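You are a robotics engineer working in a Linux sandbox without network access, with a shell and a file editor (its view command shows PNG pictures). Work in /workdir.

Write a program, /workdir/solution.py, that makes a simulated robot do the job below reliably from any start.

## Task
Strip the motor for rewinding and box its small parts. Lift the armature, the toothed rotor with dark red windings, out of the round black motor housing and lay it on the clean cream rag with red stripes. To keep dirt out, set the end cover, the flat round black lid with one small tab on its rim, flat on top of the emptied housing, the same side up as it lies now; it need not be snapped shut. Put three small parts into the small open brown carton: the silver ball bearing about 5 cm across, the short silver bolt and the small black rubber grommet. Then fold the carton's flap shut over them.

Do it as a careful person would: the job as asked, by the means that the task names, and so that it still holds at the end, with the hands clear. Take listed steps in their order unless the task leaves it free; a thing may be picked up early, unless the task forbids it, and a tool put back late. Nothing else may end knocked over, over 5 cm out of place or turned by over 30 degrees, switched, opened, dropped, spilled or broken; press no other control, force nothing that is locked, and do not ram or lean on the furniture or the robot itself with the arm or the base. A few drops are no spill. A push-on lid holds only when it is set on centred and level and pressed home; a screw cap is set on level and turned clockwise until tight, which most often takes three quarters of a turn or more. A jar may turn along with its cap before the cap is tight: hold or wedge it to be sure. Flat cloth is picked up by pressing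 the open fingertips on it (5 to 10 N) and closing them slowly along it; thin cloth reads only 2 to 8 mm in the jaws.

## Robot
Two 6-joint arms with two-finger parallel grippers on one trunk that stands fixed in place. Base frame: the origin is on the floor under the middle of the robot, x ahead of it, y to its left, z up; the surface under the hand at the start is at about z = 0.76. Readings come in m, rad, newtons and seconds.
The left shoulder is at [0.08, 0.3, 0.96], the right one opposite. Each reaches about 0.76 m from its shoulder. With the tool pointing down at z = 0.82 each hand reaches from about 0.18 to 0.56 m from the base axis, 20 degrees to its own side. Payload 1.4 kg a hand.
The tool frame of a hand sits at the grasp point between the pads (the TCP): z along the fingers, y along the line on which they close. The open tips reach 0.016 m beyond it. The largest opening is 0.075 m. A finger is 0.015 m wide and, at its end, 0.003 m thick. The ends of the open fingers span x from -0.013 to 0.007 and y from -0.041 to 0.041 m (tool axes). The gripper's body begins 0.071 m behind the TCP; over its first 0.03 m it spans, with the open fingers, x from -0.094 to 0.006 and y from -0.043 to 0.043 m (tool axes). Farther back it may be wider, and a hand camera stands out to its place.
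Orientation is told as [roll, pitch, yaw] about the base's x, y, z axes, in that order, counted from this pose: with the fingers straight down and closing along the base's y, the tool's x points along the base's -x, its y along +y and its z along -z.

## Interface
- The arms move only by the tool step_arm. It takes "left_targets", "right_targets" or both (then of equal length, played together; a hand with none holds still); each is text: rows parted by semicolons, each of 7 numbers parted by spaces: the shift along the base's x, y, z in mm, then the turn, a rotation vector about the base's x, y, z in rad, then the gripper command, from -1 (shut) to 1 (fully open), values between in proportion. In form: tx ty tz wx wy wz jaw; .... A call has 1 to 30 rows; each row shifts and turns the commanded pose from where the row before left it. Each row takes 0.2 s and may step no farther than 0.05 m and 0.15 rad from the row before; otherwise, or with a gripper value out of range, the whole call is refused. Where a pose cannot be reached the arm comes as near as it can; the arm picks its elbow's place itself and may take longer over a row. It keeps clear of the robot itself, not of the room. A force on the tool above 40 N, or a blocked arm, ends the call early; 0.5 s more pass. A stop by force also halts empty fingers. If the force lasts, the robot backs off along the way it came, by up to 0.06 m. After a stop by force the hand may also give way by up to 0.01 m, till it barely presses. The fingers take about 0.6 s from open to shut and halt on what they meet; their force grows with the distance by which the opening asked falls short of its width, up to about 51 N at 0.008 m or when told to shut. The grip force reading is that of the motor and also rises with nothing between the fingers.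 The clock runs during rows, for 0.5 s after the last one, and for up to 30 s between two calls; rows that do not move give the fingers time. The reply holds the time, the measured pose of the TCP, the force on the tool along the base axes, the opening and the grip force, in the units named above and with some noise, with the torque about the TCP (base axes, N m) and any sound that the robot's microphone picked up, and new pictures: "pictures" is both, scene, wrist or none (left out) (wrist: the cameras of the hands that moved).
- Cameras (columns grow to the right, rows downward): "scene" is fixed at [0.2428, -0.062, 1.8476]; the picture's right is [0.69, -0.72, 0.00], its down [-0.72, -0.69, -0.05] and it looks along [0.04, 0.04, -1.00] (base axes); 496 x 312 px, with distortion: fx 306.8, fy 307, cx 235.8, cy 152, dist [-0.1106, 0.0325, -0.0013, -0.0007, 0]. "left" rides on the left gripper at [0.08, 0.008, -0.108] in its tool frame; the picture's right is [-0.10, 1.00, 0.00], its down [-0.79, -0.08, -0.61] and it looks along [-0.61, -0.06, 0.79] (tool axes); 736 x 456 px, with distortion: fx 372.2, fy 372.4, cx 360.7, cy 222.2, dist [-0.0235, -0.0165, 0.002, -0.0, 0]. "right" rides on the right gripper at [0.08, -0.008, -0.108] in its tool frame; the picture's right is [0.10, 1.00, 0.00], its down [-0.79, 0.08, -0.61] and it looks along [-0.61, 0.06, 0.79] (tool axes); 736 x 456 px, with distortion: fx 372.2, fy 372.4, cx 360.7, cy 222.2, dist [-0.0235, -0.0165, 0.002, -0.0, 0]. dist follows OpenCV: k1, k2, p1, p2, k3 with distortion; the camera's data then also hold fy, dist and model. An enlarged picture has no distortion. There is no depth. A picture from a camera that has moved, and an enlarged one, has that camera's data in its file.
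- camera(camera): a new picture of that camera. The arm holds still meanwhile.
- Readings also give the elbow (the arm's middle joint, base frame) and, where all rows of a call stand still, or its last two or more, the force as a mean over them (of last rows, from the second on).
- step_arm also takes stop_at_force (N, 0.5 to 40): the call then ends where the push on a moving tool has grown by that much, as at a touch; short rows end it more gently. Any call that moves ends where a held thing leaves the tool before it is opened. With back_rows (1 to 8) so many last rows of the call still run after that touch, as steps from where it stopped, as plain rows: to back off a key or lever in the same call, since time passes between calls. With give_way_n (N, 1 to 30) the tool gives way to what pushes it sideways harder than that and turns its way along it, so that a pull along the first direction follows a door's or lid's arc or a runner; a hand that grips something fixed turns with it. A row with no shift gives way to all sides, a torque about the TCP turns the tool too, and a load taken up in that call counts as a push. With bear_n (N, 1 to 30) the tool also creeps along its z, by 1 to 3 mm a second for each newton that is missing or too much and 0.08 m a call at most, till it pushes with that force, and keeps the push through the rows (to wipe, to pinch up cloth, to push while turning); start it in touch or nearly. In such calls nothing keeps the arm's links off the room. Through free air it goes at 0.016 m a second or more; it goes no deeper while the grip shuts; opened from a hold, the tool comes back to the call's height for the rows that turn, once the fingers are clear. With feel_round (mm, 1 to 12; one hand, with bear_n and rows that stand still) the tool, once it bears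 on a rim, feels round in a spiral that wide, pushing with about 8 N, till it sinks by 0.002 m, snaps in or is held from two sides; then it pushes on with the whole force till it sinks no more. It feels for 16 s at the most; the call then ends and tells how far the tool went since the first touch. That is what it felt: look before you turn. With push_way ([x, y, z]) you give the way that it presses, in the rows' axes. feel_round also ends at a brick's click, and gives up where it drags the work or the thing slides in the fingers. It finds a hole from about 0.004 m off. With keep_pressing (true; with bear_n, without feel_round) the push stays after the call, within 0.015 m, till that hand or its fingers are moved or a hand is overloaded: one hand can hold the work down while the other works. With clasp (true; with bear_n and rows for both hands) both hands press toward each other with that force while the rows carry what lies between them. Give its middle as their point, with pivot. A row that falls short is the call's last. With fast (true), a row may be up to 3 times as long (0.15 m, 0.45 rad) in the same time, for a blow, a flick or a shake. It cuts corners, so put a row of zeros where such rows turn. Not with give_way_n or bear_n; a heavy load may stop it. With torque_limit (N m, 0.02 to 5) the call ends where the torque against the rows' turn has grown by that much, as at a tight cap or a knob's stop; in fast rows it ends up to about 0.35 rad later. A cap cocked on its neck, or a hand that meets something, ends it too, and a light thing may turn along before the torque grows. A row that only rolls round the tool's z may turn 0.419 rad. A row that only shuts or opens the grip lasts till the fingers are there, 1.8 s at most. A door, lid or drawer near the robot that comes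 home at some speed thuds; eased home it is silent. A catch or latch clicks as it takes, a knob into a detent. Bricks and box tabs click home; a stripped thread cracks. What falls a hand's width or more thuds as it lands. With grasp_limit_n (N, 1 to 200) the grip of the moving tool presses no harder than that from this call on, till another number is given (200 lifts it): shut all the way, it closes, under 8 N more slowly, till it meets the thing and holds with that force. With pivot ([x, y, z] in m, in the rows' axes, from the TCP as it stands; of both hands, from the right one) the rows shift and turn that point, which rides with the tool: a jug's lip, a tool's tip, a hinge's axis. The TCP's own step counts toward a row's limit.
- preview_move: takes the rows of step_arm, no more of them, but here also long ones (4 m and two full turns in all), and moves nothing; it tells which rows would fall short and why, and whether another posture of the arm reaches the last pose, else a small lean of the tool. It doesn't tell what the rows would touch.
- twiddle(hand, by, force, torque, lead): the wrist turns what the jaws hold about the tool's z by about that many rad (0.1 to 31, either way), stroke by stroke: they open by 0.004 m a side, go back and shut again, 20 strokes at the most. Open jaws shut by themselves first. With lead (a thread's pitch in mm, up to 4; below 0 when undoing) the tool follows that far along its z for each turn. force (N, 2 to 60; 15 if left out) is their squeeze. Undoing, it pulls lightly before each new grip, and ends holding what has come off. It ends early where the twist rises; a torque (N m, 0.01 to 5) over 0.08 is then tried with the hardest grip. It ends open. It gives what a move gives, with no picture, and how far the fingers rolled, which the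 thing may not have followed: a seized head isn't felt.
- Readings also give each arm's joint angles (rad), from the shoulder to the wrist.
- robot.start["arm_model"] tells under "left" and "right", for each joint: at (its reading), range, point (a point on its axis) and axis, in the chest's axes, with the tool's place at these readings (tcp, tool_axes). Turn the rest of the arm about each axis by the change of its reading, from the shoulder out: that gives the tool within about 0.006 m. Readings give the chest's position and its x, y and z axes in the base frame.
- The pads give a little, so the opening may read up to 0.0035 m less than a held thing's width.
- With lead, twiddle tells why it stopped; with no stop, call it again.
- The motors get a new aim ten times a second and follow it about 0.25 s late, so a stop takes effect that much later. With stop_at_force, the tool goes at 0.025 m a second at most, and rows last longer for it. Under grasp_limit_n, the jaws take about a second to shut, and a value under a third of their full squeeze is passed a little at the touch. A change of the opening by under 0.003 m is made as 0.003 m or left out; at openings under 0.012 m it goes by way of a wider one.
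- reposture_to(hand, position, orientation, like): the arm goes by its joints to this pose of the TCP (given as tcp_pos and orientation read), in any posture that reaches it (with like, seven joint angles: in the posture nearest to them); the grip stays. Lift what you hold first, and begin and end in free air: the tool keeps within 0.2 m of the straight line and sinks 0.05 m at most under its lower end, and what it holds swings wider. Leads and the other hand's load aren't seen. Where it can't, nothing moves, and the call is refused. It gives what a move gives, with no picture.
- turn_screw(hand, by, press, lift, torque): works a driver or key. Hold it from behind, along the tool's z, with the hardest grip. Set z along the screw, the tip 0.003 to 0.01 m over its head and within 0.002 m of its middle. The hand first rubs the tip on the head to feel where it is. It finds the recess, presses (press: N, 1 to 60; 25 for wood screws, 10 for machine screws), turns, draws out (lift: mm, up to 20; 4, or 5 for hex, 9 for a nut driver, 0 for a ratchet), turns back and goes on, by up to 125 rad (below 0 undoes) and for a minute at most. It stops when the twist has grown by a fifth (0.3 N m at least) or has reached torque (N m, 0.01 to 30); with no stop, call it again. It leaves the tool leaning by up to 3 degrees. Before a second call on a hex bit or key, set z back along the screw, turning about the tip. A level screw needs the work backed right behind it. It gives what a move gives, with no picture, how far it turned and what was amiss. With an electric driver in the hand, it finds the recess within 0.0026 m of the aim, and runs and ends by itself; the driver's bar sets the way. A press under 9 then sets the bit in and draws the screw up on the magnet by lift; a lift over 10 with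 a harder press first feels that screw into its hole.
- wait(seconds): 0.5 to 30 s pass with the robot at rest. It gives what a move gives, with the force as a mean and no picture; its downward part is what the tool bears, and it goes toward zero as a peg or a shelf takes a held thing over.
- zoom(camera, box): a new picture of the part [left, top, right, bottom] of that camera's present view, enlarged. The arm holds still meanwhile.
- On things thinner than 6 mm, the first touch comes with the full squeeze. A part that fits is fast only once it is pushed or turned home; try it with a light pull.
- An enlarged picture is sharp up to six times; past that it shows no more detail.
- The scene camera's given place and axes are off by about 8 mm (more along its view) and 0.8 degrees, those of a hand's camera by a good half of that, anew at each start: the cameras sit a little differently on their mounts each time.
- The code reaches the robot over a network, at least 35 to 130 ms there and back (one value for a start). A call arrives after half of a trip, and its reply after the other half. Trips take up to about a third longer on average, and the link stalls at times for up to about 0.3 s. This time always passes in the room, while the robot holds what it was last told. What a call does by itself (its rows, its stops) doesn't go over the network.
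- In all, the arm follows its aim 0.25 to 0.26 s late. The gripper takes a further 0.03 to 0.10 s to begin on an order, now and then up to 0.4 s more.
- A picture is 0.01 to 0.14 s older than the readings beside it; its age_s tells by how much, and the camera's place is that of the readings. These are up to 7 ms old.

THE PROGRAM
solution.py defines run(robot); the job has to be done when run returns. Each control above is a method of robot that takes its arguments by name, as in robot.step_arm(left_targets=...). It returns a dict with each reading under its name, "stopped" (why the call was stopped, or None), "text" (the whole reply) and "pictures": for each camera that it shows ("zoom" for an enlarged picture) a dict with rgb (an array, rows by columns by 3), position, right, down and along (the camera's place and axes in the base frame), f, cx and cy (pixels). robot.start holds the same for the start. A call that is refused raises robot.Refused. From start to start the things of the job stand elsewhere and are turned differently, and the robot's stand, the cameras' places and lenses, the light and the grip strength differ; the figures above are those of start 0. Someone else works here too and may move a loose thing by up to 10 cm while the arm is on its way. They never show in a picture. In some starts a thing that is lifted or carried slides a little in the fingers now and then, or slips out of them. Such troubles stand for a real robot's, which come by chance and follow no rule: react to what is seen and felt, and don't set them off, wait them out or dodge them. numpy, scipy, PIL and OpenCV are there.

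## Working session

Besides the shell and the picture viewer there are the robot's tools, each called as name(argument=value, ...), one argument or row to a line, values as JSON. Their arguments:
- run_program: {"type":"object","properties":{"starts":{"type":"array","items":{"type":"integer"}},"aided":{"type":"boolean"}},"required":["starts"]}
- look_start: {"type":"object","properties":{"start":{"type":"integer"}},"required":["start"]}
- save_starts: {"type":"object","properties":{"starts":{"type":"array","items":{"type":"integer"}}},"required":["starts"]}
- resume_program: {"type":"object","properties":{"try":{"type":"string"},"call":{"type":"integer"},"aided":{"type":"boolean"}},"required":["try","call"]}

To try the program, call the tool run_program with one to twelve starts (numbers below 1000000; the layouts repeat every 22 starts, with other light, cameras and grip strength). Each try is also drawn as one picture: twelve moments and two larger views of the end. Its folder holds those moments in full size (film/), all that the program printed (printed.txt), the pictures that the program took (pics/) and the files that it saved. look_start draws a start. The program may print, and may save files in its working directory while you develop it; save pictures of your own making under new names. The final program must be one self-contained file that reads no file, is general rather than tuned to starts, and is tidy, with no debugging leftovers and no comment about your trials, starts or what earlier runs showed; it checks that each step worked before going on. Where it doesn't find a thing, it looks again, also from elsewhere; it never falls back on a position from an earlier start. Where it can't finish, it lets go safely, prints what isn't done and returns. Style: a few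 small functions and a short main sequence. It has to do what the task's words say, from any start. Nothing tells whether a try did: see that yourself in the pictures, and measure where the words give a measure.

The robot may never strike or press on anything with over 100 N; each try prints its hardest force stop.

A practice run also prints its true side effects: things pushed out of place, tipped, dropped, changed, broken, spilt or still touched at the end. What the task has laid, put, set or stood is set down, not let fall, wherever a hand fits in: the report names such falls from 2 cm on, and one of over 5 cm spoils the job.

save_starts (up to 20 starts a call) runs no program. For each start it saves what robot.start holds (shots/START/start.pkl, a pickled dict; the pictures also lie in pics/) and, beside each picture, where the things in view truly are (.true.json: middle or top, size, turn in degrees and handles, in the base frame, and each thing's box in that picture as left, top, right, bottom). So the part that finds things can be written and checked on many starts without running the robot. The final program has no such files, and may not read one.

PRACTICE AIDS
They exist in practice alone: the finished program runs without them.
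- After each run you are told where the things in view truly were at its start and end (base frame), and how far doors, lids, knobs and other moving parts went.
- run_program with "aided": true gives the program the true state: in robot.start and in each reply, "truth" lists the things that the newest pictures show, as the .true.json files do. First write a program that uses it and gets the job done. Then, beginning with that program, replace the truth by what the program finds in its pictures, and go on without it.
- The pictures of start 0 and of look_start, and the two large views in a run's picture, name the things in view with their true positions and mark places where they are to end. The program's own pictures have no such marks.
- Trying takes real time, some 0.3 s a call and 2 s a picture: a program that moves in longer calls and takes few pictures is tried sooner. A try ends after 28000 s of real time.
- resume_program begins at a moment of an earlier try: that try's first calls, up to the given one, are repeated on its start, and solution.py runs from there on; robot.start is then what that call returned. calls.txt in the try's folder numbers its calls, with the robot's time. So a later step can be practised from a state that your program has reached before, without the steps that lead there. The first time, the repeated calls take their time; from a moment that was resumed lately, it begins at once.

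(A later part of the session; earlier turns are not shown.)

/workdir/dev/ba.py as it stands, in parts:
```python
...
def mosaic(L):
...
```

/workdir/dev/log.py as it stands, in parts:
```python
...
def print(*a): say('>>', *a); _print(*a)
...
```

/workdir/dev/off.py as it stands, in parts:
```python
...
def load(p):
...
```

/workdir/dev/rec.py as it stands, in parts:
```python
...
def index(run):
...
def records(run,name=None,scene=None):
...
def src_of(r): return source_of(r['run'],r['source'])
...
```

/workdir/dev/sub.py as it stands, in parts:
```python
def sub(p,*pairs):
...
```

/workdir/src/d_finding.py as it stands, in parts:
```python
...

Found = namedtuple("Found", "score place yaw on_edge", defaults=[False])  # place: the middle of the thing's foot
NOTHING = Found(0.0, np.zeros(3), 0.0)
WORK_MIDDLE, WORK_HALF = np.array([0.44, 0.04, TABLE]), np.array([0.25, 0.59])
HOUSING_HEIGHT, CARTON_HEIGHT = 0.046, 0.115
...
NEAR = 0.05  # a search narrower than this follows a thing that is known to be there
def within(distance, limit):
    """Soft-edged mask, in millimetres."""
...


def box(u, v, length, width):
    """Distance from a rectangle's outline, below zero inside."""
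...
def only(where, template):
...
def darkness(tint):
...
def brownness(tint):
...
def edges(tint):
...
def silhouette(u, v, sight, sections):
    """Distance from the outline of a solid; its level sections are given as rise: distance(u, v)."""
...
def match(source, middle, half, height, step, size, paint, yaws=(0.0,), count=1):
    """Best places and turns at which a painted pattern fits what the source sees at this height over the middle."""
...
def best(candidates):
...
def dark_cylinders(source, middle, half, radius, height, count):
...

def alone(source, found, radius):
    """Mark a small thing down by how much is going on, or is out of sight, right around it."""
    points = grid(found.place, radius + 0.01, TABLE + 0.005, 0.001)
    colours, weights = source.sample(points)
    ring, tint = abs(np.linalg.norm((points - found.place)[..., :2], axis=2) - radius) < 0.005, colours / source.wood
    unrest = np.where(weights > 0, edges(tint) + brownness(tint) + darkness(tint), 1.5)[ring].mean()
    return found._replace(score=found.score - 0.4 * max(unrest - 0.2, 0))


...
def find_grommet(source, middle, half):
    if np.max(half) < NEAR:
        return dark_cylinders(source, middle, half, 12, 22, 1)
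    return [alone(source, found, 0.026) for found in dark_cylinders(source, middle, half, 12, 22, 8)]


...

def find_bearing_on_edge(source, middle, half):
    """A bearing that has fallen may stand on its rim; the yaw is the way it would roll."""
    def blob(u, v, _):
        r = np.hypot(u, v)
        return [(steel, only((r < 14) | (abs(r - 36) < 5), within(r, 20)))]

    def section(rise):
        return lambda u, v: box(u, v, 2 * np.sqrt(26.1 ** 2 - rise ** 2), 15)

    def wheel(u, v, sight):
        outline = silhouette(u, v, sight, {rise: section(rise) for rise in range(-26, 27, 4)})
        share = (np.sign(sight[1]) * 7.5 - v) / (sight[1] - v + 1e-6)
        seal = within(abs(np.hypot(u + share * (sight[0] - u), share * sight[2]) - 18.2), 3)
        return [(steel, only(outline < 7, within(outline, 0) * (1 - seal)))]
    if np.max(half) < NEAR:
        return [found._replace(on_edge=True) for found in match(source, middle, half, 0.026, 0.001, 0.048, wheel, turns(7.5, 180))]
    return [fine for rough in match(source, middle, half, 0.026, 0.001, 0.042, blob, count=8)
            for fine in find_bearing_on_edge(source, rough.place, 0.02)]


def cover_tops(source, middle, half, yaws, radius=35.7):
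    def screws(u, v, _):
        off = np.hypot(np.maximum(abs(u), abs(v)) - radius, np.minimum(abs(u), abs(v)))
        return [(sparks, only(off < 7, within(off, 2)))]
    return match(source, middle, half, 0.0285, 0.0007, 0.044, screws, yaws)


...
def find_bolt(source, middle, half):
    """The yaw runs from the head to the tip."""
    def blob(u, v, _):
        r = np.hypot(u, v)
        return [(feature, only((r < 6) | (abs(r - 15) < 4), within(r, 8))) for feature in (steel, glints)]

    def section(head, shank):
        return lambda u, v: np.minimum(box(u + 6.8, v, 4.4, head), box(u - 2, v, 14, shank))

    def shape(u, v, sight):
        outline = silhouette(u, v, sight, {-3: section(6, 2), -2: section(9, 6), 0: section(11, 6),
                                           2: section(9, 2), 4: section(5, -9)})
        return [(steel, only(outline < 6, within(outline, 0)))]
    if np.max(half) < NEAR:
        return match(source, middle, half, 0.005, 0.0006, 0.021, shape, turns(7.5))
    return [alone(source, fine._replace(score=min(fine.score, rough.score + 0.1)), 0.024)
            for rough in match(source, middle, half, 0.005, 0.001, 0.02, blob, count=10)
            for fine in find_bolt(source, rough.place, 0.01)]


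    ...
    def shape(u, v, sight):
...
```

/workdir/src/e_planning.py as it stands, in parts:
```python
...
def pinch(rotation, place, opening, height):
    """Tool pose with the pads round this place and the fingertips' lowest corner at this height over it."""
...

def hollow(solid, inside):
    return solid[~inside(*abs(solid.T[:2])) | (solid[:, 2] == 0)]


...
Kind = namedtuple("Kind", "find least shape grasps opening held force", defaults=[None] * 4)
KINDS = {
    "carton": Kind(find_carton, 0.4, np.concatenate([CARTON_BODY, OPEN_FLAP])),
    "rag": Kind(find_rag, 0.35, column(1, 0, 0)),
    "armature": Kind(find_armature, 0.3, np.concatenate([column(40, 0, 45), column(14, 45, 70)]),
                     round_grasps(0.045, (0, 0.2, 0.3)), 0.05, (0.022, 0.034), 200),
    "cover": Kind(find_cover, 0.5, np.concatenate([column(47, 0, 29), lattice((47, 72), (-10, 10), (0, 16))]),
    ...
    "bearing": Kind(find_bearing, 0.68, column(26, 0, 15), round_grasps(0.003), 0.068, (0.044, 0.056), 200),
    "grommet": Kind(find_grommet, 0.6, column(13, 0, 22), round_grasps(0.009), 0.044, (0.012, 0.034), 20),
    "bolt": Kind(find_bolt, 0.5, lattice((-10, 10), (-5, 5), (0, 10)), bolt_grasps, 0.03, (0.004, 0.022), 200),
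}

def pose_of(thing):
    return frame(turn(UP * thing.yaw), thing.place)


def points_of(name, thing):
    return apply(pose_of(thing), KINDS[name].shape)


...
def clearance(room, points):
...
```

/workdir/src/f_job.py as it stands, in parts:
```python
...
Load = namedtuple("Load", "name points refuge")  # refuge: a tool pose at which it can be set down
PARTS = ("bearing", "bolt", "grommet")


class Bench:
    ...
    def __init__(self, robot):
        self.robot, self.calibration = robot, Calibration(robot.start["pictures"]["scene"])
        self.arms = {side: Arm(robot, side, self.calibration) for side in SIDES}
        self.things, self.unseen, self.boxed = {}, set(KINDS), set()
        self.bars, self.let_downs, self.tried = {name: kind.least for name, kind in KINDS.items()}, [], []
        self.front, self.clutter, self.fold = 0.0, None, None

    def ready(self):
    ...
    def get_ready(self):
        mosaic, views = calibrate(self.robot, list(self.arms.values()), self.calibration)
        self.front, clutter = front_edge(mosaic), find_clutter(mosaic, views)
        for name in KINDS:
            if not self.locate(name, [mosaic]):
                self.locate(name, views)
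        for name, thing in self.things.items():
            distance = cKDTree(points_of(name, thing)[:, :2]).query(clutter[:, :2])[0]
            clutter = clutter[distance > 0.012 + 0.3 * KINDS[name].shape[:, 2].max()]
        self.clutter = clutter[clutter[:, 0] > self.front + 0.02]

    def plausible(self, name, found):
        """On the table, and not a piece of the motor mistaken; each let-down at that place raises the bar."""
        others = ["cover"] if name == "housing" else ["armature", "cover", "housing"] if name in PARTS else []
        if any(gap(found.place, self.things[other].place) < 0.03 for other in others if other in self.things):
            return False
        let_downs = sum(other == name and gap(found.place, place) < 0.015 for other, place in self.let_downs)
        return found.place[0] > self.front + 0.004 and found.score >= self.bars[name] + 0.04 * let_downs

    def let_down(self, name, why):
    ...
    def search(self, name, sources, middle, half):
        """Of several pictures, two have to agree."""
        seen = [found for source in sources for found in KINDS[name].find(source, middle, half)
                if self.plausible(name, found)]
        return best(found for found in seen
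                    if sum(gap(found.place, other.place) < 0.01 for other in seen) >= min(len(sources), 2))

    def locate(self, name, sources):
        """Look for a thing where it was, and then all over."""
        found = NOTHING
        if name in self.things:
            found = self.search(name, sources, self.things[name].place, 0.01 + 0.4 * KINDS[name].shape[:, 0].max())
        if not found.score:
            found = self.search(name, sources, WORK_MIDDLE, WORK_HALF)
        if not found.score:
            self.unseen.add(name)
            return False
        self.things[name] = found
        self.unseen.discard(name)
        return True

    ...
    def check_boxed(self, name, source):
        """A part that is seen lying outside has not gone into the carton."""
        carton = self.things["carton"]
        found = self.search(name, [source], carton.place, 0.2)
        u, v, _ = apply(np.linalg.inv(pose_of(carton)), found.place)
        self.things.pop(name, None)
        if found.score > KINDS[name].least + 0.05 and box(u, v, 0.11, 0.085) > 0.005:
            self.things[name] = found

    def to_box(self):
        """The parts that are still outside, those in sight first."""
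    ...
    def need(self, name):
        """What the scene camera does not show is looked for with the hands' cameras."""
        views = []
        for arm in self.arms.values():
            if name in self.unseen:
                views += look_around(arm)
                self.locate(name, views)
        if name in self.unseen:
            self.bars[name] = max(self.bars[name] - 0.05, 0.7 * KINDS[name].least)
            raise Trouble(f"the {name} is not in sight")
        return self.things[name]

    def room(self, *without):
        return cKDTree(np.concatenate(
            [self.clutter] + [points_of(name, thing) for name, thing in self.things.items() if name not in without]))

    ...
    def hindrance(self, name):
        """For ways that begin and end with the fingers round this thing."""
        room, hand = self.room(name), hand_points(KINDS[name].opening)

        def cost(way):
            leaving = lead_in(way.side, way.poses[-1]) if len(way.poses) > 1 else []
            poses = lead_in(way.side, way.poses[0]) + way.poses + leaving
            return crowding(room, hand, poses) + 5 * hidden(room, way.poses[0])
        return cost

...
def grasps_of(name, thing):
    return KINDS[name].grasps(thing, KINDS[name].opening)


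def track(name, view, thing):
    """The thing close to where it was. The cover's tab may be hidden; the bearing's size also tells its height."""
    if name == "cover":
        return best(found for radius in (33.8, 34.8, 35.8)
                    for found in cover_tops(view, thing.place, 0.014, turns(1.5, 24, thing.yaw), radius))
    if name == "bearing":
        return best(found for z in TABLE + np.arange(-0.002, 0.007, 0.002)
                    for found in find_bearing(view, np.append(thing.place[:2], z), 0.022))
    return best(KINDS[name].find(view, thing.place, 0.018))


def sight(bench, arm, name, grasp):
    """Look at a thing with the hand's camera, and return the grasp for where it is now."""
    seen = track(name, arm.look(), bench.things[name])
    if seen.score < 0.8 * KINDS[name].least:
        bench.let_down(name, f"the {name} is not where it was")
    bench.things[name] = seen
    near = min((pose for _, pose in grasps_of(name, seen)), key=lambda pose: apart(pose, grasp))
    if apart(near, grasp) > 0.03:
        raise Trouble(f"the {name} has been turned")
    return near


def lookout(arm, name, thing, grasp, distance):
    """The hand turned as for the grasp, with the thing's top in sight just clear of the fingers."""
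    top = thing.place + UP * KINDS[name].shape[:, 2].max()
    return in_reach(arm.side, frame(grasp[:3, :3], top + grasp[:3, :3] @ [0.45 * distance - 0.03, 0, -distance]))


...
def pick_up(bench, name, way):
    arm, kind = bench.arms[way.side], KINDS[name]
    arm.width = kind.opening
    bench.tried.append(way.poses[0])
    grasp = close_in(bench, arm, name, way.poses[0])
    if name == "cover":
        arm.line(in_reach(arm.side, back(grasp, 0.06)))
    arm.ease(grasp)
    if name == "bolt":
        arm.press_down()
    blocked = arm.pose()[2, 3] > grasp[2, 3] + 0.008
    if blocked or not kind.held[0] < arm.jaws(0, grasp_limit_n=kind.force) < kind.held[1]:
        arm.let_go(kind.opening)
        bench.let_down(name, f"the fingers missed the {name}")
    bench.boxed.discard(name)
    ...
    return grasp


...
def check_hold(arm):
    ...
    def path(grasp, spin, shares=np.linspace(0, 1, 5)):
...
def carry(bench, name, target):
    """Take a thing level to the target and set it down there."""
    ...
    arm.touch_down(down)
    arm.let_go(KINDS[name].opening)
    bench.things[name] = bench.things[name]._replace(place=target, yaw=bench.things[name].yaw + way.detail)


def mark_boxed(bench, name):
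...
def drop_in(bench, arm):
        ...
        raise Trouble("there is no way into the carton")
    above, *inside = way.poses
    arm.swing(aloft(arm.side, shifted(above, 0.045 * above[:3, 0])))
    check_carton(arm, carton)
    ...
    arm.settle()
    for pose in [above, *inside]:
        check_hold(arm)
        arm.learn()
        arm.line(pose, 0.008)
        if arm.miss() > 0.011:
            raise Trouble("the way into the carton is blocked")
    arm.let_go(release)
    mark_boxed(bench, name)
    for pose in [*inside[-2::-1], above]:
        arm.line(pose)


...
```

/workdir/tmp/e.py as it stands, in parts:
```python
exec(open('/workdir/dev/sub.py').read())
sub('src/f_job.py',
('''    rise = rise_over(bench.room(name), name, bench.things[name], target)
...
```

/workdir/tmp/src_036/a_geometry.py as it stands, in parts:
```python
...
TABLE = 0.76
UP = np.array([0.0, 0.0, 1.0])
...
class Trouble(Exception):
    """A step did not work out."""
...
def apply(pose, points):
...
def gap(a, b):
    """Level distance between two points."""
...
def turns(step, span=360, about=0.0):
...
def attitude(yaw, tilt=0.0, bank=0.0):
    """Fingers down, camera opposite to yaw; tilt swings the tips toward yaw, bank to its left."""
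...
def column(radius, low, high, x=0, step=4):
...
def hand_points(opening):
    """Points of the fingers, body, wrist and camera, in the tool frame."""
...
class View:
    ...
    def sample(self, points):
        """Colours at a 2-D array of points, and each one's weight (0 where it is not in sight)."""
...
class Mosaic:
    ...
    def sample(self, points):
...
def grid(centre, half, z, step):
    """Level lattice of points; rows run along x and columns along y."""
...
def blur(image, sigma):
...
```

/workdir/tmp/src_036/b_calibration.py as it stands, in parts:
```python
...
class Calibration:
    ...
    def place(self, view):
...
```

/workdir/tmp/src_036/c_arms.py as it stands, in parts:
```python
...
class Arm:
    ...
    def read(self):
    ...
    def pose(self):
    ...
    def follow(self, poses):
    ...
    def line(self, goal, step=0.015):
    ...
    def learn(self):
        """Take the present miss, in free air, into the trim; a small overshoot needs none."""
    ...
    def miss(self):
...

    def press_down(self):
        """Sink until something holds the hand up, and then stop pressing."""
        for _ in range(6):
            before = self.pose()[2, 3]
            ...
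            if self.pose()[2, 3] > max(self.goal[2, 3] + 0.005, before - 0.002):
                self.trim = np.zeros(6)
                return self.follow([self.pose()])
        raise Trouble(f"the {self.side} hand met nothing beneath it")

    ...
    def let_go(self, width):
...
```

```bash
cd /workdir && for f in tmp/al.py tmp/al2.py tmp/al3.py; do echo "## $f"; cat $f; done; cat dev/off.py
```

```text
## tmp/al.py
exec(open('/workdir/dev/rec.py').read())
import os,sys
def alone(source,found,radius):
    points = grid(found.place, radius + 0.01, TABLE + 0.005, 0.001)
    colours, weights = source.sample(points); d=points-found.place
    ring, tint = abs(np.linalg.norm(d[..., :2], axis=2) - radius) < 0.005, colours / source.wood
    OUT.append(dict(CUR,found=tuple(found),ang=np.arctan2(d[...,1],d[...,0])[ring].astype(np.float16),x=points[...,0][ring].astype(np.float32),seen=(weights>0)[ring],
        e=edges(tint)[ring].astype(np.float16),b=brownness(tint)[ring].astype(np.float16),k=darkness(tint)[ring].astype(np.float16)))
    return found
OUT=[]
runs=sorted(d for d in glob.glob('/workdir/runs/03[013689]_start*') if os.path.exists(d+'/records.pkl'))
for d in runs[int(sys.argv[1])::2]:
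    run=os.path.basename(d); ck=[f for f in (d+'/ck_1.pkl',d+'/ck_3.pkl') if os.path.exists(f)][0]; st=pickle.load(open(ck,'rb'))
    R=pickle.load(open(d+'/records.pkl','rb')); srcs=[R[0]['source']]; seen=set()
    for r in R:
        if 'half' in r and np.max(r['half'])>0.1 and not r['source']['mosaic'] and len(seen)<18 and r['source']['views'][0]['sum'] not in seen:
            seen.add(r['source']['views'][0]['sum']); srcs.append(r['source'])
    for i,sd in enumerate(srcs):
        s=source_of(run,sd)
        for name,f in (('bolt',find_bolt),('grommet',find_grommet)):
            if i and name=='grommet': continue
            true=st['things'][name][1] if name in st['things'] else np.zeros(3)
            if run=='039_start32' and name=='bolt': true=np.array([0.276,0.271,TABLE])
            CUR=dict(run=run,name=name,scene=sd['mosaic'],true=true,front=st['bench']['front'],housing=st['things']['housing'][1],things={k:v[1] for k,v in st['things'].items()}); f(s,WORK_MIDDLE,WORK_HALF)
pickle.dump(OUT,open('/workdir/tmp/al%s.pkl'%sys.argv[1],'wb'))
## tmp/al2.py
import pickle,numpy as np
C=[c for i in (0,1) for c in pickle.load(open('/workdir/tmp/al%d.pkl'%i,'rb'))]
g=lambda a,b:np.hypot(*(a-b)[:2])
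C=[c for c in C if c['found'][1][0]>c['front']+0.004 and not any(g(c['found'][1],c['things'][k])<0.03 for k in ('armature','cover','housing'))]
def parts(c):
    u=np.where(c['seen'],c['e'].astype(float)+c['b']+c['k'],1.5); on=c['x']>c['front']+0.004
    quiet=min(u[np.cos(c['ang']-a)>0.3].mean() for a in np.arange(0,6.28,0.785))
    return u.mean(),u[on].mean(),quiet
for c in C: c['p']=parts(c); c['ok']=g(c['found'][1],c['true'])<0.012
F={'old':lambda a,o,q:0.4*max(a-0.2,0),'floor':lambda a,o,q:0.4*max(o-0.2,0),'blend':lambda a,o,q:0.15*max(a-0.2,0)+0.6*max(q-0.15,0),'blend2':lambda a,o,q:0.25*max(a-0.3,0)+0.6*max(q-0.15,0),'fb':lambda a,o,q:0.3*max(o-0.2,0)+0.4*max(q-0.15,0)}
for name,scene in (('bolt',True),('bolt',False),('grommet',True)):
    D=[c for c in C if c['name']==name and c['scene']==scene]; print(name,scene,len(D),sum(c['ok'] for c in D))
    for k,f in F.items():
        s=lambda c:c['found'][0]-f(*c['p'])
        T=sorted(s(c) for c in D if c['ok']); N=sorted((c for c in D if not c['ok']),key=s)[::-1][:4]
        print('  %-6s'%k,np.round(T[:5],2),['%.2f %s (%d,%d)'%(s(c),c['run'][-3:],*c['found'][1][:2]*1000) for c in N])
## tmp/al3.py
import pickle,numpy as np
C=[c for i in (0,1) for c in pickle.load(open('/workdir/tmp/al%d.pkl'%i,'rb'))]
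g=lambda a,b:np.hypot(*(a-b)[:2])
C=[c for c in C if c['found'][1][0]>c['front']+0.004 and not any(g(c['found'][1],c['things'][k])<(0.06 if k=='housing' else 0.03) for k in ('armature','cover','housing'))]
def parts(c):
    u=np.where(c['seen'],c['e'].astype(float)+c['b']+c['k'],1.5); on=c['x']>c['front']+0.004
    quiet=min(u[np.cos(c['ang']-a)>0.3].mean() for a in np.arange(0,6.28,0.785))
    return u.mean(),u[on].mean(),np.median(c['b'][on].astype(float))
for c in C: c['p']=parts(c); c['ok']=g(c['found'][1],c['true'])<0.012
F={'floor':lambda a,o,q:0.4*max(o-0.2,0),'m2':lambda a,o,q:0.4*max(o-0.2,0)+0.2*q,'m4':lambda a,o,q:0.4*max(o-0.2,0)+0.4*q,'m3':lambda a,o,q:0.4*max(o+q-0.25,0)}
for name,scene in (('bolt',True),('bolt',False),('grommet',True)):
    D=[c for c in C if c['name']==name and c['scene']==scene]; print(name,scene,len(D),sum(c['ok'] for c in D))
    for k,f in F.items():
        s=lambda c:c['found'][0]-f(*c['p'])
        T=sorted(s(c) for c in D if c['ok']); N=sorted((c for c in D if not c['ok']),key=s)[::-1][:4]
        print('  %-6s'%k,np.round(T[:5],2),['%.2f %s (%d,%d)'%(s(c),c['run'][-3:],*c['found'][1][:2]*1000) for c in N])
import sys,json,glob,pickle,numpy as np,cv2
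from PIL import Image
src=''.join(open(f).read() for f in sorted(glob.glob('/workdir/src/[a-z]_*.py')))
exec(src+open('/workdir/dev/dbg.py').read(),globals())
def load(p):
    p=p[:-4] if p.endswith('.png') else p
    d=json.load(open(p+'.json')); d['rgb']=np.array(Image.open(p+'.png').convert('RGB')); return View(d)
def save(im,p='/workdir/tmp/a.png'): Image.fromarray(np.clip(im,0,255).astype(np.uint8)).save(p)
def topview(im): return im[::-1,::-1]
def unpack(d):
    v=View.__new__(View); v.__dict__.update(d); v.free=np.ones(v.rgb.shape[:2],np.uint8); return v
def data(run):
    D=pickle.load(open(f'/workdir/runs/{run}/data.pkl','rb'))
    D['mosaic']=Mosaic([unpack(d) for d in D['mosaic']],None)
    L=[]
    for n,side,read,d in D['looks']:
        v=unpack(d); v.side,v.read,v.name=side,read,n; L.append(v)
    D['looks']=L
    return D
sys.path.insert(0,'/workdir/dev'); from mont import mont
def wood_of(s):
    return wood_colour(s)
_data=data
def data(run):
    D=_data(run)
    for s in [D['mosaic']]+D['looks']: s.wood=wood_of(s)
    return D
from truth import truth
def raw_mosaic(run,n=30):
    fs=sorted(glob.glob(f'/workdir/runs/{run}/pics/*_zoom.png')); vs=[]; last=None
    p0=json.load(open(f'/workdir/runs/{run}/pics/000_scene.json'))['position']
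    for f in fs:
        k=int(f.split('/')[-1][:3])
        if last is not None and k>last+1: break
        v=load(f)
        if np.allclose(v.given[:3,3],p0,atol=1e-3): vs.append(v); last=k
    m=Mosaic(vs,None); m.wood=wood_colour(m); return m
def caldata(run):
    D=pickle.load(open(f'/workdir/runs/{run}/cal.pkl','rb'))
    def un(d): v=View.__new__(View); v.__dict__.update(d); return v
    return Mosaic([un(d) for d in D['mosaic']],D['wood']),[un(d) for d in D['views']]
```

```bash
cd /workdir && time python3 tmp/st3.py
```

```text
039_start23 [ 0.35 -0.36  0.76] [(0.18, array([ 0.34, -0.36]), 7)]
039_start29 [ 0.3  -0.28  0.76] [(0.36, array([ 0.29, -0.28]), 53)]
039_start32 [ 0.43 -0.36  0.76] [(0.4, array([ 0.42, -0.36]), -30)]
039_start35 [ 0.38 -0.36  0.76] [(0.5, array([ 0.37, -0.37]), -22)]
039_start38 [ 0.3  -0.37  0.76] [(0.41, array([ 0.32, -0.36]), 30)]
038_start4 [0.42 0.34 0.76] [(0.71, array([0.42, 0.34]), 15)]
036_start144 [ 0.29 -0.48  0.76] [(0.68, array([ 0.29, -0.48]), 75)]
036_start153 [0.43 0.38 0.76] [(0.6, array([0.43, 0.38]), 53)]
real	0m5.374s
user	0m4.945s
sys	0m0.330s
```

View /workdir/tmp/a.png

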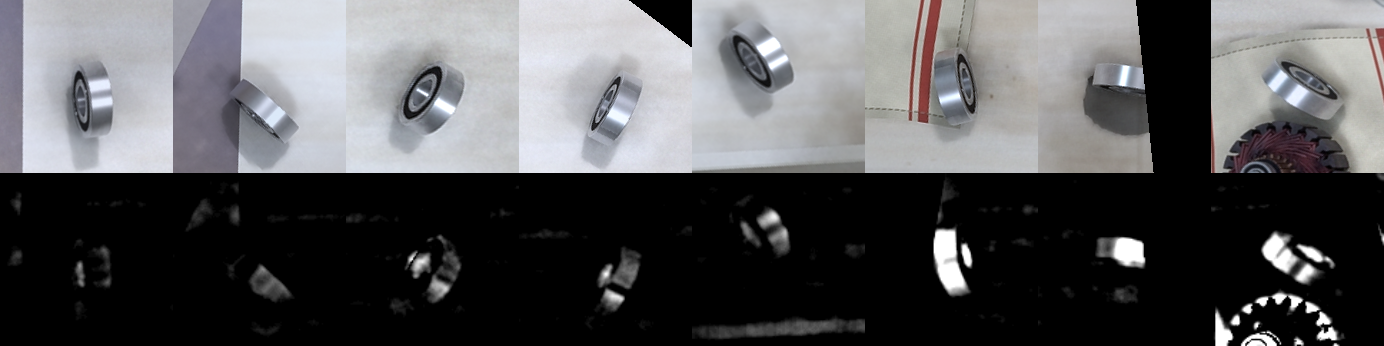

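```bash
cd /workdir && python3 tmp/al3.py
```

```text
bolt True 462 55
  floor  [0.58 0.64 0.65 0.65 0.67] ['0.52 116 (682,115)', '0.51 147 (634,126)', '0.51 151 (641,121)', '0.50 146 (633,76)']
  m2     [0.58 0.61 0.61 0.61 0.62] ['0.51 147 (634,126)', '0.50 116 (682,115)', '0.49 151 (641,121)', '0.48 146 (633,76)']
  m4     [0.55 0.56 0.56 0.57 0.58] ['0.50 147 (634,126)', '0.49 116 (682,115)', '0.47 151 (641,121)', '0.46 146 (633,76)']
  m3     [0.57 0.58 0.58 0.58 0.59] ['0.52 147 (634,126)', '0.51 116 (682,115)', '0.49 151 (641,121)', '0.48 146 (633,76)']
bolt False 757 12
  floor  [0.37 0.44 0.5  0.57 0.61] ['0.57 153 (467,407)', '0.56 153 (645,83)', '0.55 144 (625,109)', '0.55 122 (513,27)']
  m2     [0.37 0.44 0.5  0.57 0.61] ['0.57 153 (467,407)', '0.56 153 (645,83)', '0.55 122 (513,27)', '0.54 144 (625,109)']
  m4     [0.37 0.44 0.5  0.57 0.61] ['0.57 153 (467,407)', '0.56 153 (645,83)', '0.55 122 (513,27)', '0.54 144 (294,-523)']
  m3     [0.39 0.44 0.52 0.59 0.61] ['0.59 153 (467,407)', '0.58 153 (645,83)', '0.57 122 (513,27)', '0.56 144 (294,-523)']
grommet True 413 55
  floor  [0.69 0.72 0.72 0.74 0.74] ['0.58 146 (554,25)', '0.58 112 (610,55)', '0.57 113 (556,27)', '0.57 t10 (613,76)']
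  m2     [0.65 0.66 0.67 0.69 0.7 ] ['0.57 146 (554,25)', '0.56 112 (610,55)', '0.55 t10 (613,76)', '0.55 124 (555,26)']
  m4     [0.6  0.61 0.62 0.63 0.66] ['0.57 146 (554,25)', '0.54 rt7 (557,64)', '0.54 t10 (613,76)', '0.54 112 (610,55)']
  m3     [0.62 0.63 0.64 0.65 0.68] ['0.59 146 (554,25)', '0.56 rt7 (557,64)', '0.56 t10 (613,76)', '0.56 112 (610,55)']
```

```bash
cd /workdir && cat > tmp/st4.py <<'E'
exec(open('/workdir/tmp/st3.py').read().split("if __name__")[0])
import time
def section(rise):
    return lambda u, v: box(u, v, 2 * np.sqrt(26.1 ** 2 - rise ** 2), 15)
def parts(u,v,sight):
    outline = silhouette(u, v, sight, {rise: section(rise) for rise in range(-26, 27, 4)})
    share = (np.sign(sight[1]) * 7.5 - v) / (sight[1] - v + 1e-6)
    r=np.hypot(u + share * (sight[0] - u), share * sight[2])
    return outline,r
def A(u,v,sight):
    o,r=parts(u,v,sight)
    return [(edges, only((o>-3)&(o<6), within(abs(o),1.2)))]
def B(u,v,sight):
    o,r=parts(u,v,sight)
    seal=within(abs(r-18.2),3.5)
    return [(edges, only(((o>-3)&(o<6)), within(abs(o),1.2))),(grooves, only(o<4, seal*within(o,0)))]
def C(u,v,sight):
    o,r=parts(u,v,sight)
    seal=within(abs(r-18.2),3.5)
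    return [(edges, only(((o>-3)&(o<6)), within(abs(o),1.2))),(grooves, only(o<4, seal*within(o,0))),(steel, only(o<7, within(o,0)*(1-seal)))]
def D(u,v,sight):
    o,r=parts(u,v,sight)
    face=within(r,26)
    return [(edges, only((o<6)&((o>-3)|(r<26)), np.maximum(within(abs(o),1.2),face*within(o,0))))]
def novelty(s,first):
    def f(place,half=0.018):
        p=grid(place,half,TABLE+0.026,0.001)
        (a,wa),(b,wb)=s.sample(p),first.sample(p)
        return np.mean(np.abs(np.log(blur(a.mean(2),1)+8)-np.log(blur(b.mean(2),1)+8)))
    return f
if __name__=='__main__':
  for run,s,first,p in S:
    print(run,p.round(3), 'nov %.2f'%novelty(s,first)(p))
    for T in (A,B,C,D):
        F=match(s,p,0.03,0.026,0.001,0.048,T,turns(7.5,180))
        print('   ',T.__name__,[(round(float(f.score),2),f.place[:2].round(3),round(np.degrees(f.yaw))) for f in F])
E
time python3 tmp/st4.py
```

```text
039_start23 [ 0.35 -0.36  0.76] nov 0.36
    A [(0.41, array([ 0.34, -0.36]), 7)]
    B [(0.55, array([ 0.34, -0.36]), 7)]
    C [(0.42, array([ 0.34, -0.36]), 7)]
    D [(0.59, array([ 0.34, -0.36]), 7)]
039_start29 [ 0.3  -0.28  0.76] nov 0.31
    A [(0.46, array([ 0.29, -0.28]), 45)]
    B [(0.45, array([ 0.29, -0.28]), 45)]
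    C [(0.42, array([ 0.29, -0.28]), 45)]
    D [(0.55, array([ 0.29, -0.28]), 45)]
039_start32 [ 0.43 -0.36  0.76] nov 0.61
    A [(0.47, array([ 0.42, -0.36]), -30)]
    B [(0.62, array([ 0.42, -0.36]), -30)]
    C [(0.55, array([ 0.42, -0.36]), -30)]
    D [(0.66, array([ 0.42, -0.36]), -30)]
039_start35 [ 0.38 -0.36  0.76] nov 0.32
    A []
    B []
    C []
    D [(0.57, array([ 0.37, -0.37]), -30)]
039_start38 [ 0.3  -0.37  0.76] nov 0.33
    A [(0.5, array([ 0.32, -0.36]), 30)]
    B [(0.61, array([ 0.32, -0.36]), 30)]
    C [(0.55, array([ 0.32, -0.36]), 30)]
    D [(0.67, array([ 0.32, -0.36]), 30)]
038_start4 [0.42 0.34 0.76] nov 0.43
    A [(0.31, array([0.41, 0.34]), 7)]
    B [(0.28, array([0.42, 0.34]), 7)]
    C [(0.42, array([0.42, 0.34]), 7)]
    D [(0.47, array([0.42, 0.34]), 15)]
036_start144 [ 0.29 -0.48  0.76] nov 0.77
    A [(0.37, array([ 0.29, -0.48]), 82)]
    B []
    C []
    D [(0.48, array([ 0.29, -0.48]), 75)]
036_start153 [0.43 0.38 0.76] nov 0.39
    A [(0.39, array([0.43, 0.37]), 53)]
    B [(0.49, array([0.43, 0.38]), 53)]
    C [(0.52, array([0.43, 0.38]), 53)]
    D [(0.52, array([0.43, 0.38]), 53)]<string>:711: RuntimeWarning: invalid value encountered in divide

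real	0m16.787s
user	0m16.685s
sys	0m0.163s
```

```bash
cd /workdir && cat > tmp/st5.py <<'E'
exec(open('/workdir/tmp/st4.py').read().split("if __name__=='__main__':\n  for")[0])
import os
def changes(source, before):
    points = grid(WORK_MIDDLE, WORK_HALF, TABLE + 0.026, 0.002)
    (now, seen), (then, known) = source.sample(points), before.sample(points)
    change = blur(np.minimum(abs(np.log((now.mean(2) + 8) / (then.mean(2) + 8))), 0.4) * (seen * known > 0), 5)
    peaks=(change == cv2.dilate(change, np.ones((21, 21)))) & (change > 0.12)
    return points[peaks] - 0.026 * UP
jobs=[(run,s,first,p) for run,s,first,p in S]
for d in sorted(glob.glob('/workdir/runs/036_start*')):
    run=os.path.basename(d); R=[r for r in records(run,'rag',True)]
    jobs.append((run,src_of(R[-2]),src_of(R[0]),None))
for run,s,first,p in jobs[int(sys.argv[1])::2]:
    t=time.time(); P=changes(s,first)
    st=pickle.load(open(f'/workdir/runs/{run}/ck_3.pkl','rb')); th={k:v[1] for k,v in st['things'].items()}
    F=sorted([f for q in P for f in match(s,q,0.025,0.026,0.001,0.048,D,turns(7.5,180))],key=lambda f:-f.score)
    def tag(f):
        if p is not None and gap(f.place,p)<0.035: return 'TRUE'
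        k=min(th,key=lambda k:gap(th[k],f.place)); return '%s%d'%(k[:4],1000*gap(th[k],f.place))
    print(run,len(P),'%.0fs'%(time.time()-t),['%.2f %s n%.2f'%(f.score,tag(f),novelty(s,first)(f.place)) for f in F[:6]],flush=True)
E
(python3 tmp/st5.py 0 > tmp/o0 2>&1 & python3 tmp/st5.py 1 > tmp/o1 2>&1; wait); cat tmp/o0 tmp/o1
```

```text
039_start23 10 3s ['0.59 TRUE n0.44', '0.50 cove179 n0.24', '0.17 bear24 n0.43', '0.16 cart445 n0.17', '0.13 rag276 n0.26', '0.12 rag311 n0.26']
039_start32 5 2s ['0.66 TRUE n0.66', '0.38 bear61 n0.08', '0.33 bear107 n0.08', '0.16 bear20 n0.36']
039_start38 3 1s ['0.67 TRUE n0.57']
036_start144 6 2s ['0.50 TRUE n0.81', '0.46 hous61 n0.66', '0.36 rag30 n1.03', '0.24 bolt157 n1.16']
036_start142 17 5s ['0.53 arma200 n0.15', '0.51 hous72 n0.77', '0.48 bolt40 n0.06', '0.48 cart97 n0.18', '0.41 cart68 n0.30', '0.40 cart73 n0.26']
036_start144 8 3s ['0.49 cart269 n0.80', '0.46 hous61 n0.66', '0.42 cart23 n0.49', '0.36 rag30 n1.03', '0.23 bolt157 n1.16']
036_start146 13 4s ['0.44 rag269 n0.14', '0.41 hous51 n0.32', '0.39 cove62 n0.35', '0.39 cart26 n0.39', '0.38 arma32 n0.97', '0.36 cove94 n0.07']
036_start148 7 2s ['0.39 arma30 n1.01', '0.38 grom19 n0.29', '0.28 hous9 n0.39', '0.18 bolt122 n1.14']
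036_start150 7 2s ['0.44 cart10 n0.48', '0.38 arma31 n0.90', '0.34 cove46 n0.43', '0.24 bolt83 n1.20']
036_start152 7 2s ['0.40 hous76 n0.76', '0.36 cart15 n0.43', '0.31 bear36 n0.31', '0.31 arma27 n1.26', '0.24 hous21 n0.31']
039_start29 2 1s ['0.52 TRUE n0.46', '0.16 bear19 n0.46']
039_start35 3 1s ['0.58 TRUE n0.40']
038_start4 8 3s ['0.47 TRUE n0.40', '0.44 rag114 n0.22', '0.43 rag112 n0.22', '0.43 rag87 n0.24', '0.13 bear22 n0.31']
036_start153 11 3s ['0.51 cove61 n0.77', '0.46 arma98 n0.19', '0.45 arma103 n0.18', '0.40 rag98 n0.21', '0.39 rag97 n0.20', '0.39 hous61 n0.38']
036_start143 13 4s ['0.45 hous72 n0.71', '0.39 arma100 n0.15', '0.37 arma209 n0.16', '0.37 arma229 n0.17', '0.37 cart37 n0.40', '0.35 rag30 n0.97']
036_start145 7 2s ['0.50 cove59 n0.75', '0.33 arma29 n1.14', '0.31 bear29 n0.27', '0.29 hous19 n0.32', '0.28 cart36 n0.59', '0.17 grom27 n0.20']
036_start147 9 3s ['0.53 cove61 n0.83', '0.36 hous64 n0.44', '0.34 arma29 n1.15', '0.24 bolt100 n1.22', '0.19 grom22 n0.39']
036_start149 15 4s ['0.52 rag156 n0.14', '0.50 rag172 n0.15', '0.50 rag154 n0.14', '0.49 cove69 n0.74', '0.45 rag223 n0.18', '0.42 cart73 n0.10']
036_start151 9 3s ['0.47 cove63 n0.57', '0.39 arma31 n1.01', '0.38 bolt25 n0.08', '0.37 cart17 n0.35', '0.34 bear21 n0.43', '0.30 hous3 n0.38']
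036_start153 14 4s ['0.50 cove62 n0.76', '0.48 grom144 n0.04', '0.46 arma98 n0.19', '0.45 arma103 n0.18', '0.40 rag97 n0.20', '0.39 rag99 n0.21']
```

```bash
cd /workdir && python3 - <<'E'
s=open('tmp/st5.py').read()
s=s.replace("return points[peaks] - 0.026 * UP","return list(zip(points[peaks] - 0.026 * UP,change[peaks]))")
s=s.replace("0.4) * (seen * known > 0), 5)","0.5) * (seen * known > 0), 7)")
s=s.replace("F=sorted([f for q in P for f in match(s,q,0.025,0.026,0.001,0.048,D,turns(7.5,180))],key=lambda f:-f.score)",
"""F=sorted([f._replace(on_edge=c) for q,c in P for f in match(s,q,0.03,0.026,0.001,0.048,D,turns(7.5,180))],key=lambda f:-f.score)
    room=cKDTree(np.concatenate([points_of(k,Found(*v)) for k,v in st['things'].items() if k not in PARTS]))
    def ray(f):
        c=f.place+0.026*UP; d=s.pose[:3,3]-c; d/=d[2]
        return clearance(room,c+d*np.linspace(-0.026,0.1,30)[:,None])""")
s=s.replace("'%.2f %s n%.2f'%(f.score,tag(f),novelty(s,first)(f.place)) for f in F[:6]","'%.2f %s c%.2f r%d'%(f.score,tag(f),f.on_edge,1000*ray(f)) for f in F[:6] if f.score>0.35")
open('tmp/st6.py','w').write(s)
E
(python3 tmp/st6.py 0 > tmp/o0 2>&1 & python3 tmp/st6.py 1 > tmp/o1 2>&1; wait); cat tmp/o0 tmp/o1
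```

```text
039_start23 6 2s ['0.59 TRUE c0.29 r30']
039_start32 4 1s ['0.66 TRUE c0.38 r30']
039_start38 2 1s ['0.67 TRUE c0.36 r30', '0.37 bear30 c0.34 r29']
036_start144 6 2s ['0.49 TRUE c0.37 r30', '0.45 hous61 c0.36 r2', '0.36 rag30 c0.49 r0']
036_start142 11 3s ['0.53 arma200 c0.17 r30', '0.51 hous72 c0.36 r1', '0.48 cart97 c0.18 r16', '0.40 arma159 c0.16 r30', '0.38 cart58 c0.39 r0', '0.37 hous65 c0.35 r1']
036_start144 8 3s ['0.49 cart269 c0.36 r30', '0.45 hous61 c0.36 r2', '0.42 cart23 c0.29 r1', '0.36 rag30 c0.49 r1']
036_start146 8 3s ['0.45 rag269 c0.15 r30', '0.39 cove62 c0.33 r1', '0.39 cart26 c0.38 r1', '0.39 arma32 c0.49 r0']
036_start148 6 2s ['0.40 arma30 c0.48 r1', '0.38 grom19 c0.29 r30']
036_start150 6 2s ['0.44 cart10 c0.32 r2', '0.38 arma31 c0.48 r1']
036_start152 7 2s ['0.40 hous77 c0.38 r1', '0.36 cart15 c0.41 r2']
039_start29 2 1s ['0.53 TRUE c0.36 r30']
039_start35 2 1s ['0.58 TRUE c0.28 r30']
038_start4 6 2s ['0.46 TRUE c0.32 r30', '0.44 rag114 c0.21 r30', '0.43 rag112 c0.20 r30', '0.43 rag87 c0.23 r30', '0.37 cart299 c0.14 r30']
036_start153 9 3s ['0.51 cove61 c0.33 r1', '0.46 arma98 c0.20 r30', '0.45 arma103 c0.20 r30', '0.40 rag98 c0.20 r30', '0.39 hous61 c0.34 r2', '0.39 rag97 c0.19 r30']
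036_start143 12 4s ['0.45 hous72 c0.37 r1', '0.40 arma219 c0.17 r30', '0.39 arma100 c0.15 r30', '0.37 cart37 c0.41 r2', '0.35 rag30 c0.49 r0']
036_start145 6 2s ['0.37 hous46 c0.34 r0', '0.37 rag31 c0.49 r0']
036_start147 6 2s ['0.36 hous64 c0.35 r1']
036_start149 12 4s ['0.53 rag154 c0.13 r30', '0.52 rag156 c0.13 r30', '0.50 rag172 c0.15 r30', '0.49 cove69 c0.36 r2', '0.46 rag223 c0.16 r30', '0.40 hous62 c0.35 r1']
036_start151 8 2s ['0.47 cove62 c0.34 r2', '0.39 arma31 c0.49 r1', '0.37 cart17 c0.39 r2']
036_start153 10 3s ['0.46 arma98 c0.20 r30', '0.45 arma103 c0.20 r30', '0.40 rag97 c0.19 r30', '0.40 hous61 c0.34 r2', '0.40 rag99 c0.20 r30', '0.36 cart58 c0.31 r1']
```

```bash
cd /workdir && cp -r src tmp/src_039 && python3 - <<'E'
exec(open('dev/sub.py').read())
s=open('src/d_finding.py').read()
a=s.index('def find_bearing_on_edge'); b=s.index('def cover_tops')
s=s[:a]+'''def find_standing_bearing(source, middle, half):
    """The bearing on its rim; the yaw is the way it would roll."""
    def section(rise):
        return lambda u, v: box(u, v, 2 * np.sqrt(26.1 ** 2 - rise ** 2), 15)

    def wheel(u, v, sight):
        outline = silhouette(u, v, sight, {rise: section(rise) for rise in range(-26, 27, 4)})
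        share = (np.sign(sight[1]) * 7.5 - v) / (sight[1] - v + 1e-6)
        face = within(np.hypot(u + share * (sight[0] - u), share * sight[2]), 26) * within(outline, 0)
        return [(edges, only((outline < 6) & ((outline > -3) | (face > 0.5)), np.maximum(within(abs(outline), 1.2), face)))]
    fits = match(source, middle, half, 0.026, 0.001, 0.048, wheel, turns(7.5, 180))
    return [found._replace(on_rim=True) for found in fits]


def find_rolled_bearing(mosaic, before, others):
    """A fallen bearing may stand where the table looks changed, and where the points of other things don't explain it."""
    rise, eye = 0.026 * UP, mosaic.pose[:3, 3]
    points = grid(WORK_MIDDLE, WORK_HALF, TABLE, 0.002) + rise
    explained = cKDTree(eye + (others - eye) * (points[0, 0, 2] - eye[2]) / (others[:, 2:] - eye[2]))
    (now, seen), (then, known) = mosaic.sample(points), before.sample(points)
    bare = (seen * known > 0) & (explained.query(points, distance_upper_bound=0.01)[0] > 0.005)
    change = blur(bare * np.minimum(abs(np.log((now.mean(2) + 8) / (then.mean(2) + 8))), 0.5), 7)
    spots = points[(change == cv2.dilate(change, np.ones((21, 21)))) & (change > 0.23)]
    return [found for spot in spots for found in find_standing_bearing(mosaic, spot - rise, 0.035)
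            if explained.query(found.place + rise)[0] > 0.01]


'''+s[b:]
open('src/d_finding.py','w').write(s)
sub('src/d_finding.py',
('"score place yaw on_edge"','"score place yaw on_rim"'),
('''def alone(source, found, radius):
    """Mark a small thing down by how much is going on, or is out of sight, right around it."""
    points = grid(found.place, radius + 0.01, TABLE + 0.005, 0.001)
    colours, weights = source.sample(points)
    ring, tint = abs(np.linalg.norm((points - found.place)[..., :2], axis=2) - radius) < 0.005, colours / source.wood
    unrest = np.where(weights > 0, edges(tint) + brownness(tint) + darkness(tint), 1.5)[ring].mean()
''','''def alone(source, found, front):
    """Mark a small thing down by how much is going on, or is out of sight, on the table right around it."""
    points = grid(found.place, 0.035, TABLE + 0.005, 0.001)
    colours, weights = source.sample(points)
    ring, tint = abs(np.linalg.norm((points - found.place)[..., :2], axis=2) - 0.025) < 0.005, colours / source.wood
    unrest = np.where(weights > 0, edges(tint) + brownness(tint) + darkness(tint), 1.5)
    unrest = unrest[ring & (points[..., 0] > min(front + 0.004, found.place[0]))].mean()
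'''),
('''    if np.max(half) < NEAR:
        return dark_cylinders(source, middle, half, 12, 22, 1)
    return [alone(source, found, 0.026) for found in dark_cylinders(source, middle, half, 12, 22, 8)]
''','''    return dark_cylinders(source, middle, half, 12, 22, 1 if np.max(half) < NEAR else 8)
'''),
('''    return [alone(source, fine._replace(score=min(fine.score, rough.score + 0.1)), 0.024)
''','''    return [fine._replace(score=min(fine.score, rough.score + 0.1))
'''))
sub('src/e_planning.py',
('''def hollow(solid, inside):''','''def standing_grasps(thing, opening):
    """By its two faces, over the bore."""
    return [(tilt ** 2, pinch(attitude(thing.yaw + flip, tilt, bank), thing.place + 0.026 * UP, opening, 0.004))
            for flip, tilt, bank in product((0, np.pi), (0, 0.2, 0.4, 0.55), (0,))]


def hollow(solid, inside):'''),
('Kind(find_grommet, 0.6,','Kind(find_grommet, 0.62,'),
('Kind(find_bolt, 0.5,','Kind(find_bolt, 0.54,'),
('''}


def pose_of(thing):''','''}
STANDING_BEARING = Kind(find_standing_bearing, 0.42, column(26, -7.5, 7.5)[:, [0, 2, 1]] + 0.026 * UP,
                        standing_grasps, 0.044, (0.01, 0.02), 200)


def kind_of(name, thing):
    return STANDING_BEARING if thing.on_rim else KINDS[name]


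def pose_of(thing):'''),
('apply(pose_of(thing), KINDS[name].shape)','apply(pose_of(thing), kind_of(name, thing).shape)'))
sub('src/e_planning.py',
('''pinch(attitude(thing.yaw + flip, tilt, bank), thing.place + 0.026 * UP, opening, 0.004))
            for flip, tilt, bank in product((0, np.pi), (0, 0.2, 0.4, 0.55), (0,))]''','''pinch(attitude(thing.yaw + skew, tilt), thing.place + 0.034 * UP, opening, -0.004))
            for skew, tilt in product(turns(180), (0, 0.2, 0.4, 0.55))]'''))
sub('src/f_job.py',
('''        self.bars, self.let_downs, self.tried = {name: kind.least for name, kind in KINDS.items()}, [], []
        self.front, self.clutter, self.fold = 0.0, None, None
''','''        self.strictness, self.let_downs, self.tried = dict.fromkeys(KINDS, 1.0), [], []
        self.front, self.clutter, self.first_sight, self.fold = 0.0, None, None, None
'''),
('''        self.clutter = clutter[clutter[:, 0] > self.front + 0.02]
''','''        self.clutter, self.first_sight = clutter[clutter[:, 0] > self.front + 0.02], mosaic
'''),
('''        others = ["cover"] if name == "housing" else ["armature", "cover", "housing"] if name in PARTS else []
        if any(gap(found.place, self.things[other].place) < 0.03 for other in others if other in self.things):
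            return False
        let_downs = sum(other == name and gap(found.place, place) < 0.015 for other, place in self.let_downs)
        return found.place[0] > self.front + 0.004 and found.score >= self.bars[name] + 0.04 * let_downs
''','''        others = MOTOR_RADII if name in PARTS else {"cover": 0.03} if name == "housing" else {}
        if any(gap(found.place, self.things[other].place) < others[other] for other in others if other in self.things):
            return False
        let_downs = sum(other == name and gap(found.place, place) < 0.015 for other, place in self.let_downs)
        bar = self.strictness[name] * kind_of(name, found).least + 0.04 * let_downs
        return found.place[0] > self.front + 0.004 and found.score >= bar
'''),
('''PARTS = ("bearing", "bolt", "grommet")
''','''PARTS = ("bearing", "bolt", "grommet")
MOTOR_RADII = {"armature": 0.035, "cover": 0.045, "housing": 0.058}
'''),
('''        seen = [found for source in sources for found in KINDS[name].find(source, middle, half)
                if self.plausible(name, found)]
        return best(found for found in seen
                    if sum(gap(found.place, other.place) < 0.01 for other in seen) >= min(len(sources), 2))
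''','''        easily_mistaken = name in ("bolt", "grommet") and np.max(half) > NEAR
        seen = [alone(source, found, self.front) if easily_mistaken else found
                for source in sources for found in KINDS[name].find(source, middle, half)]
        seen = [found for found in seen if self.plausible(name, found)]
        return best(found for found in seen
                    if sum(gap(found.place, other.place) < 0.01 for other in seen) >= min(len(sources), 2))

    def search_all_over(self, name, sources):
        found = self.search(name, sources, WORK_MIDDLE, WORK_HALF)
        if not found.score and name == "bearing" and self.ready() and isinstance(sources[0], Mosaic):
            rolled = find_rolled_bearing(sources[0], self.first_sight, self.room(name).data)
            return best(found for found in rolled if self.plausible(name, found))
        return found
'''),
('''            found = self.search(name, sources, WORK_MIDDLE, WORK_HALF)
        if not found.score:
            self.unseen''','''            found = self.search_all_over(name, sources)
        if not found.score:
            self.unseen'''),
('''        carton = self.things["carton"]
        found = self.search(name, [source], carton.place, 0.2)
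        u, v, _ = apply(np.linalg.inv(pose_of(carton)), found.place)
        self.things.pop(name, None)
        if found.score > KINDS[name].least + 0.05 and box(u, v, 0.11, 0.085) > 0.005:
''','''        self.things.pop(name, None)
        found = self.search_all_over(name, [source])
        u, v, _ = apply(np.linalg.inv(pose_of(self.things["carton"])), found.place)
        if found.score > kind_of(name, found).least + 0.05 and box(u, v, 0.11, 0.085) > 0.005:
'''),
('''            self.bars[name] = max(self.bars[name] - 0.05, 0.7 * KINDS[name].least)
''','''            self.strictness[name] = max(self.strictness[name] - 0.08, 0.7)
'''),
('''hand_points(KINDS[name].opening)''','''hand_points(self.kind(name).opening)'''),
('''    def room(self, *without):''','''    def kind(self, name):
        return kind_of(name, self.things[name])

    def room(self, *without):'''),
('''    return KINDS[name].grasps(thing, KINDS[name].opening)
''','''    kind = kind_of(name, thing)
    return kind.grasps(thing, kind.opening)
'''),
('''    if name == "bearing":
        return best(found for z''','''    if name == "bearing" and not thing.on_rim:
        return best(found for z'''),
('''    return best(KINDS[name].find(view, thing.place, 0.018))''','''    return best(kind_of(name, thing).find(view, thing.place, 0.018))'''),
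('''    if seen.score < 0.8 * KINDS[name].least:''','''    if seen.score < 0.75 * bench.kind(name).least:'''),
('''    top = thing.place + UP * KINDS[name].shape[:, 2].max()''','''    top = thing.place + UP * kind_of(name, thing).shape[:, 2].max()'''),
('''    arm, kind = bench.arms[way.side], KINDS[name]''','''    arm, kind = bench.arms[way.side], bench.kind(name)'''),
('''    arm.let_go(KINDS[name].opening)''','''    arm.let_go(bench.kind(name).opening)'''),
('''    above, *inside = way.poses
    arm.swing''','''    above, passed = way.poses[0], []
    arm.swing'''),
('''    for pose in [above, *inside]:
        check_hold(arm)
        arm.learn()
        arm.line(pose, 0.008)
        if arm.miss() > 0.011:
            raise Trouble("the way into the carton is blocked")
    arm.let_go(release)
    mark_boxed(bench, name)
    for pose in [*inside[-2::-1], above]:
        arm.line(pose)
''','''    for pose in way.poses:
        check_hold(arm)
        arm.learn()
        arm.line(pose, 0.008)
        if arm.miss() > 0.011:
            arm.stop_pressing()
            if apply(arm.pose(), arm.load.points)[:, 2].min() > TABLE + CARTON_HEIGHT - 0.03:
                raise Trouble("the way into the carton is blocked")
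            break
        passed.append(pose)
    arm.let_go(release)
    mark_boxed(bench, name)
    for pose in reversed(passed):
        arm.line(pose)
'''))
sub('src/c_arms.py',
('''                self.trim = np.zeros(6)
                return self.follow([self.pose()])
''','''                return self.stop_pressing()
'''),
('''    def press_down(self):
        """Sink until something holds the hand up, and then stop pressing."""
''','''    def stop_pressing(self):
        self.trim = np.zeros(6)
        self.follow([self.pose()])

    def press_down(self):
        """Sink until something holds the hand up."""
'''))
E
grep -n "0.8 \* KINDS\|0.75 \* bench" src/*.py; cat runs/03[136]_start*/log.txt | grep -E "^\[.*\] +(left|right) (bearing|bolt|grommet|armature|cover) " | awk '{for(i=1;i<=NF;i++) if($i=="left"||$i=="right"){print $(i+1), $(i+2); break}}' | sort -k1,1 -k2,2n | awk '{a[$1]=a[$1]" "$2; n[$1]++} END{for(k in a) print k, n[k], substr(a[k],1,150)}'
```

```text
src/f_job.py:188:    if seen.score < 0.75 * bench.kind(name).least:
bolt 138  0.00 0.00 0.00 0.00 0.00 0.14 0.26 0.26 0.26 0.31 0.36 0.57 0.59 0.63 0.63 0.64 0.64 0.65 0.65 0.65 0.66 0.67 0.67 0.67 0.67 0.68 0.68 0.69 0.69 0.69
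armature 78  0.49 0.51 0.51 0.51 0.52 0.52 0.52 0.52 0.53 0.53 0.53 0.53 0.54 0.54 0.54 0.55 0.55 0.55 0.55 0.55 0.56 0.56 0.56 0.56 0.56 0.57 0.57 0.57 0.58 0.58
bearing 127  0.12 0.15 0.15 0.18 0.20 0.22 0.23 0.73 0.76 0.78 0.79 0.80 0.80 0.80 0.80 0.80 0.80 0.81 0.82 0.82 0.83 0.83 0.83 0.83 0.83 0.83 0.83 0.83 0.84 0.84
grommet 76  0.00 0.00 0.55 0.59 0.62 0.64 0.65 0.68 0.69 0.70 0.71 0.72 0.72 0.72 0.73 0.74 0.74 0.74 0.74 0.75 0.75 0.76 0.76 0.76 0.76 0.77 0.77 0.78 0.78 0.78
cover 86  0.57 0.62 0.63 0.63 0.64 0.64 0.64 0.65 0.65 0.66 0.66 0.66 0.68 0.68 0.68 0.68 0.69 0.69 0.69 0.69 0.70 0.70 0.71 0.71 0.71 0.71 0.71 0.72 0.72 0.72
```

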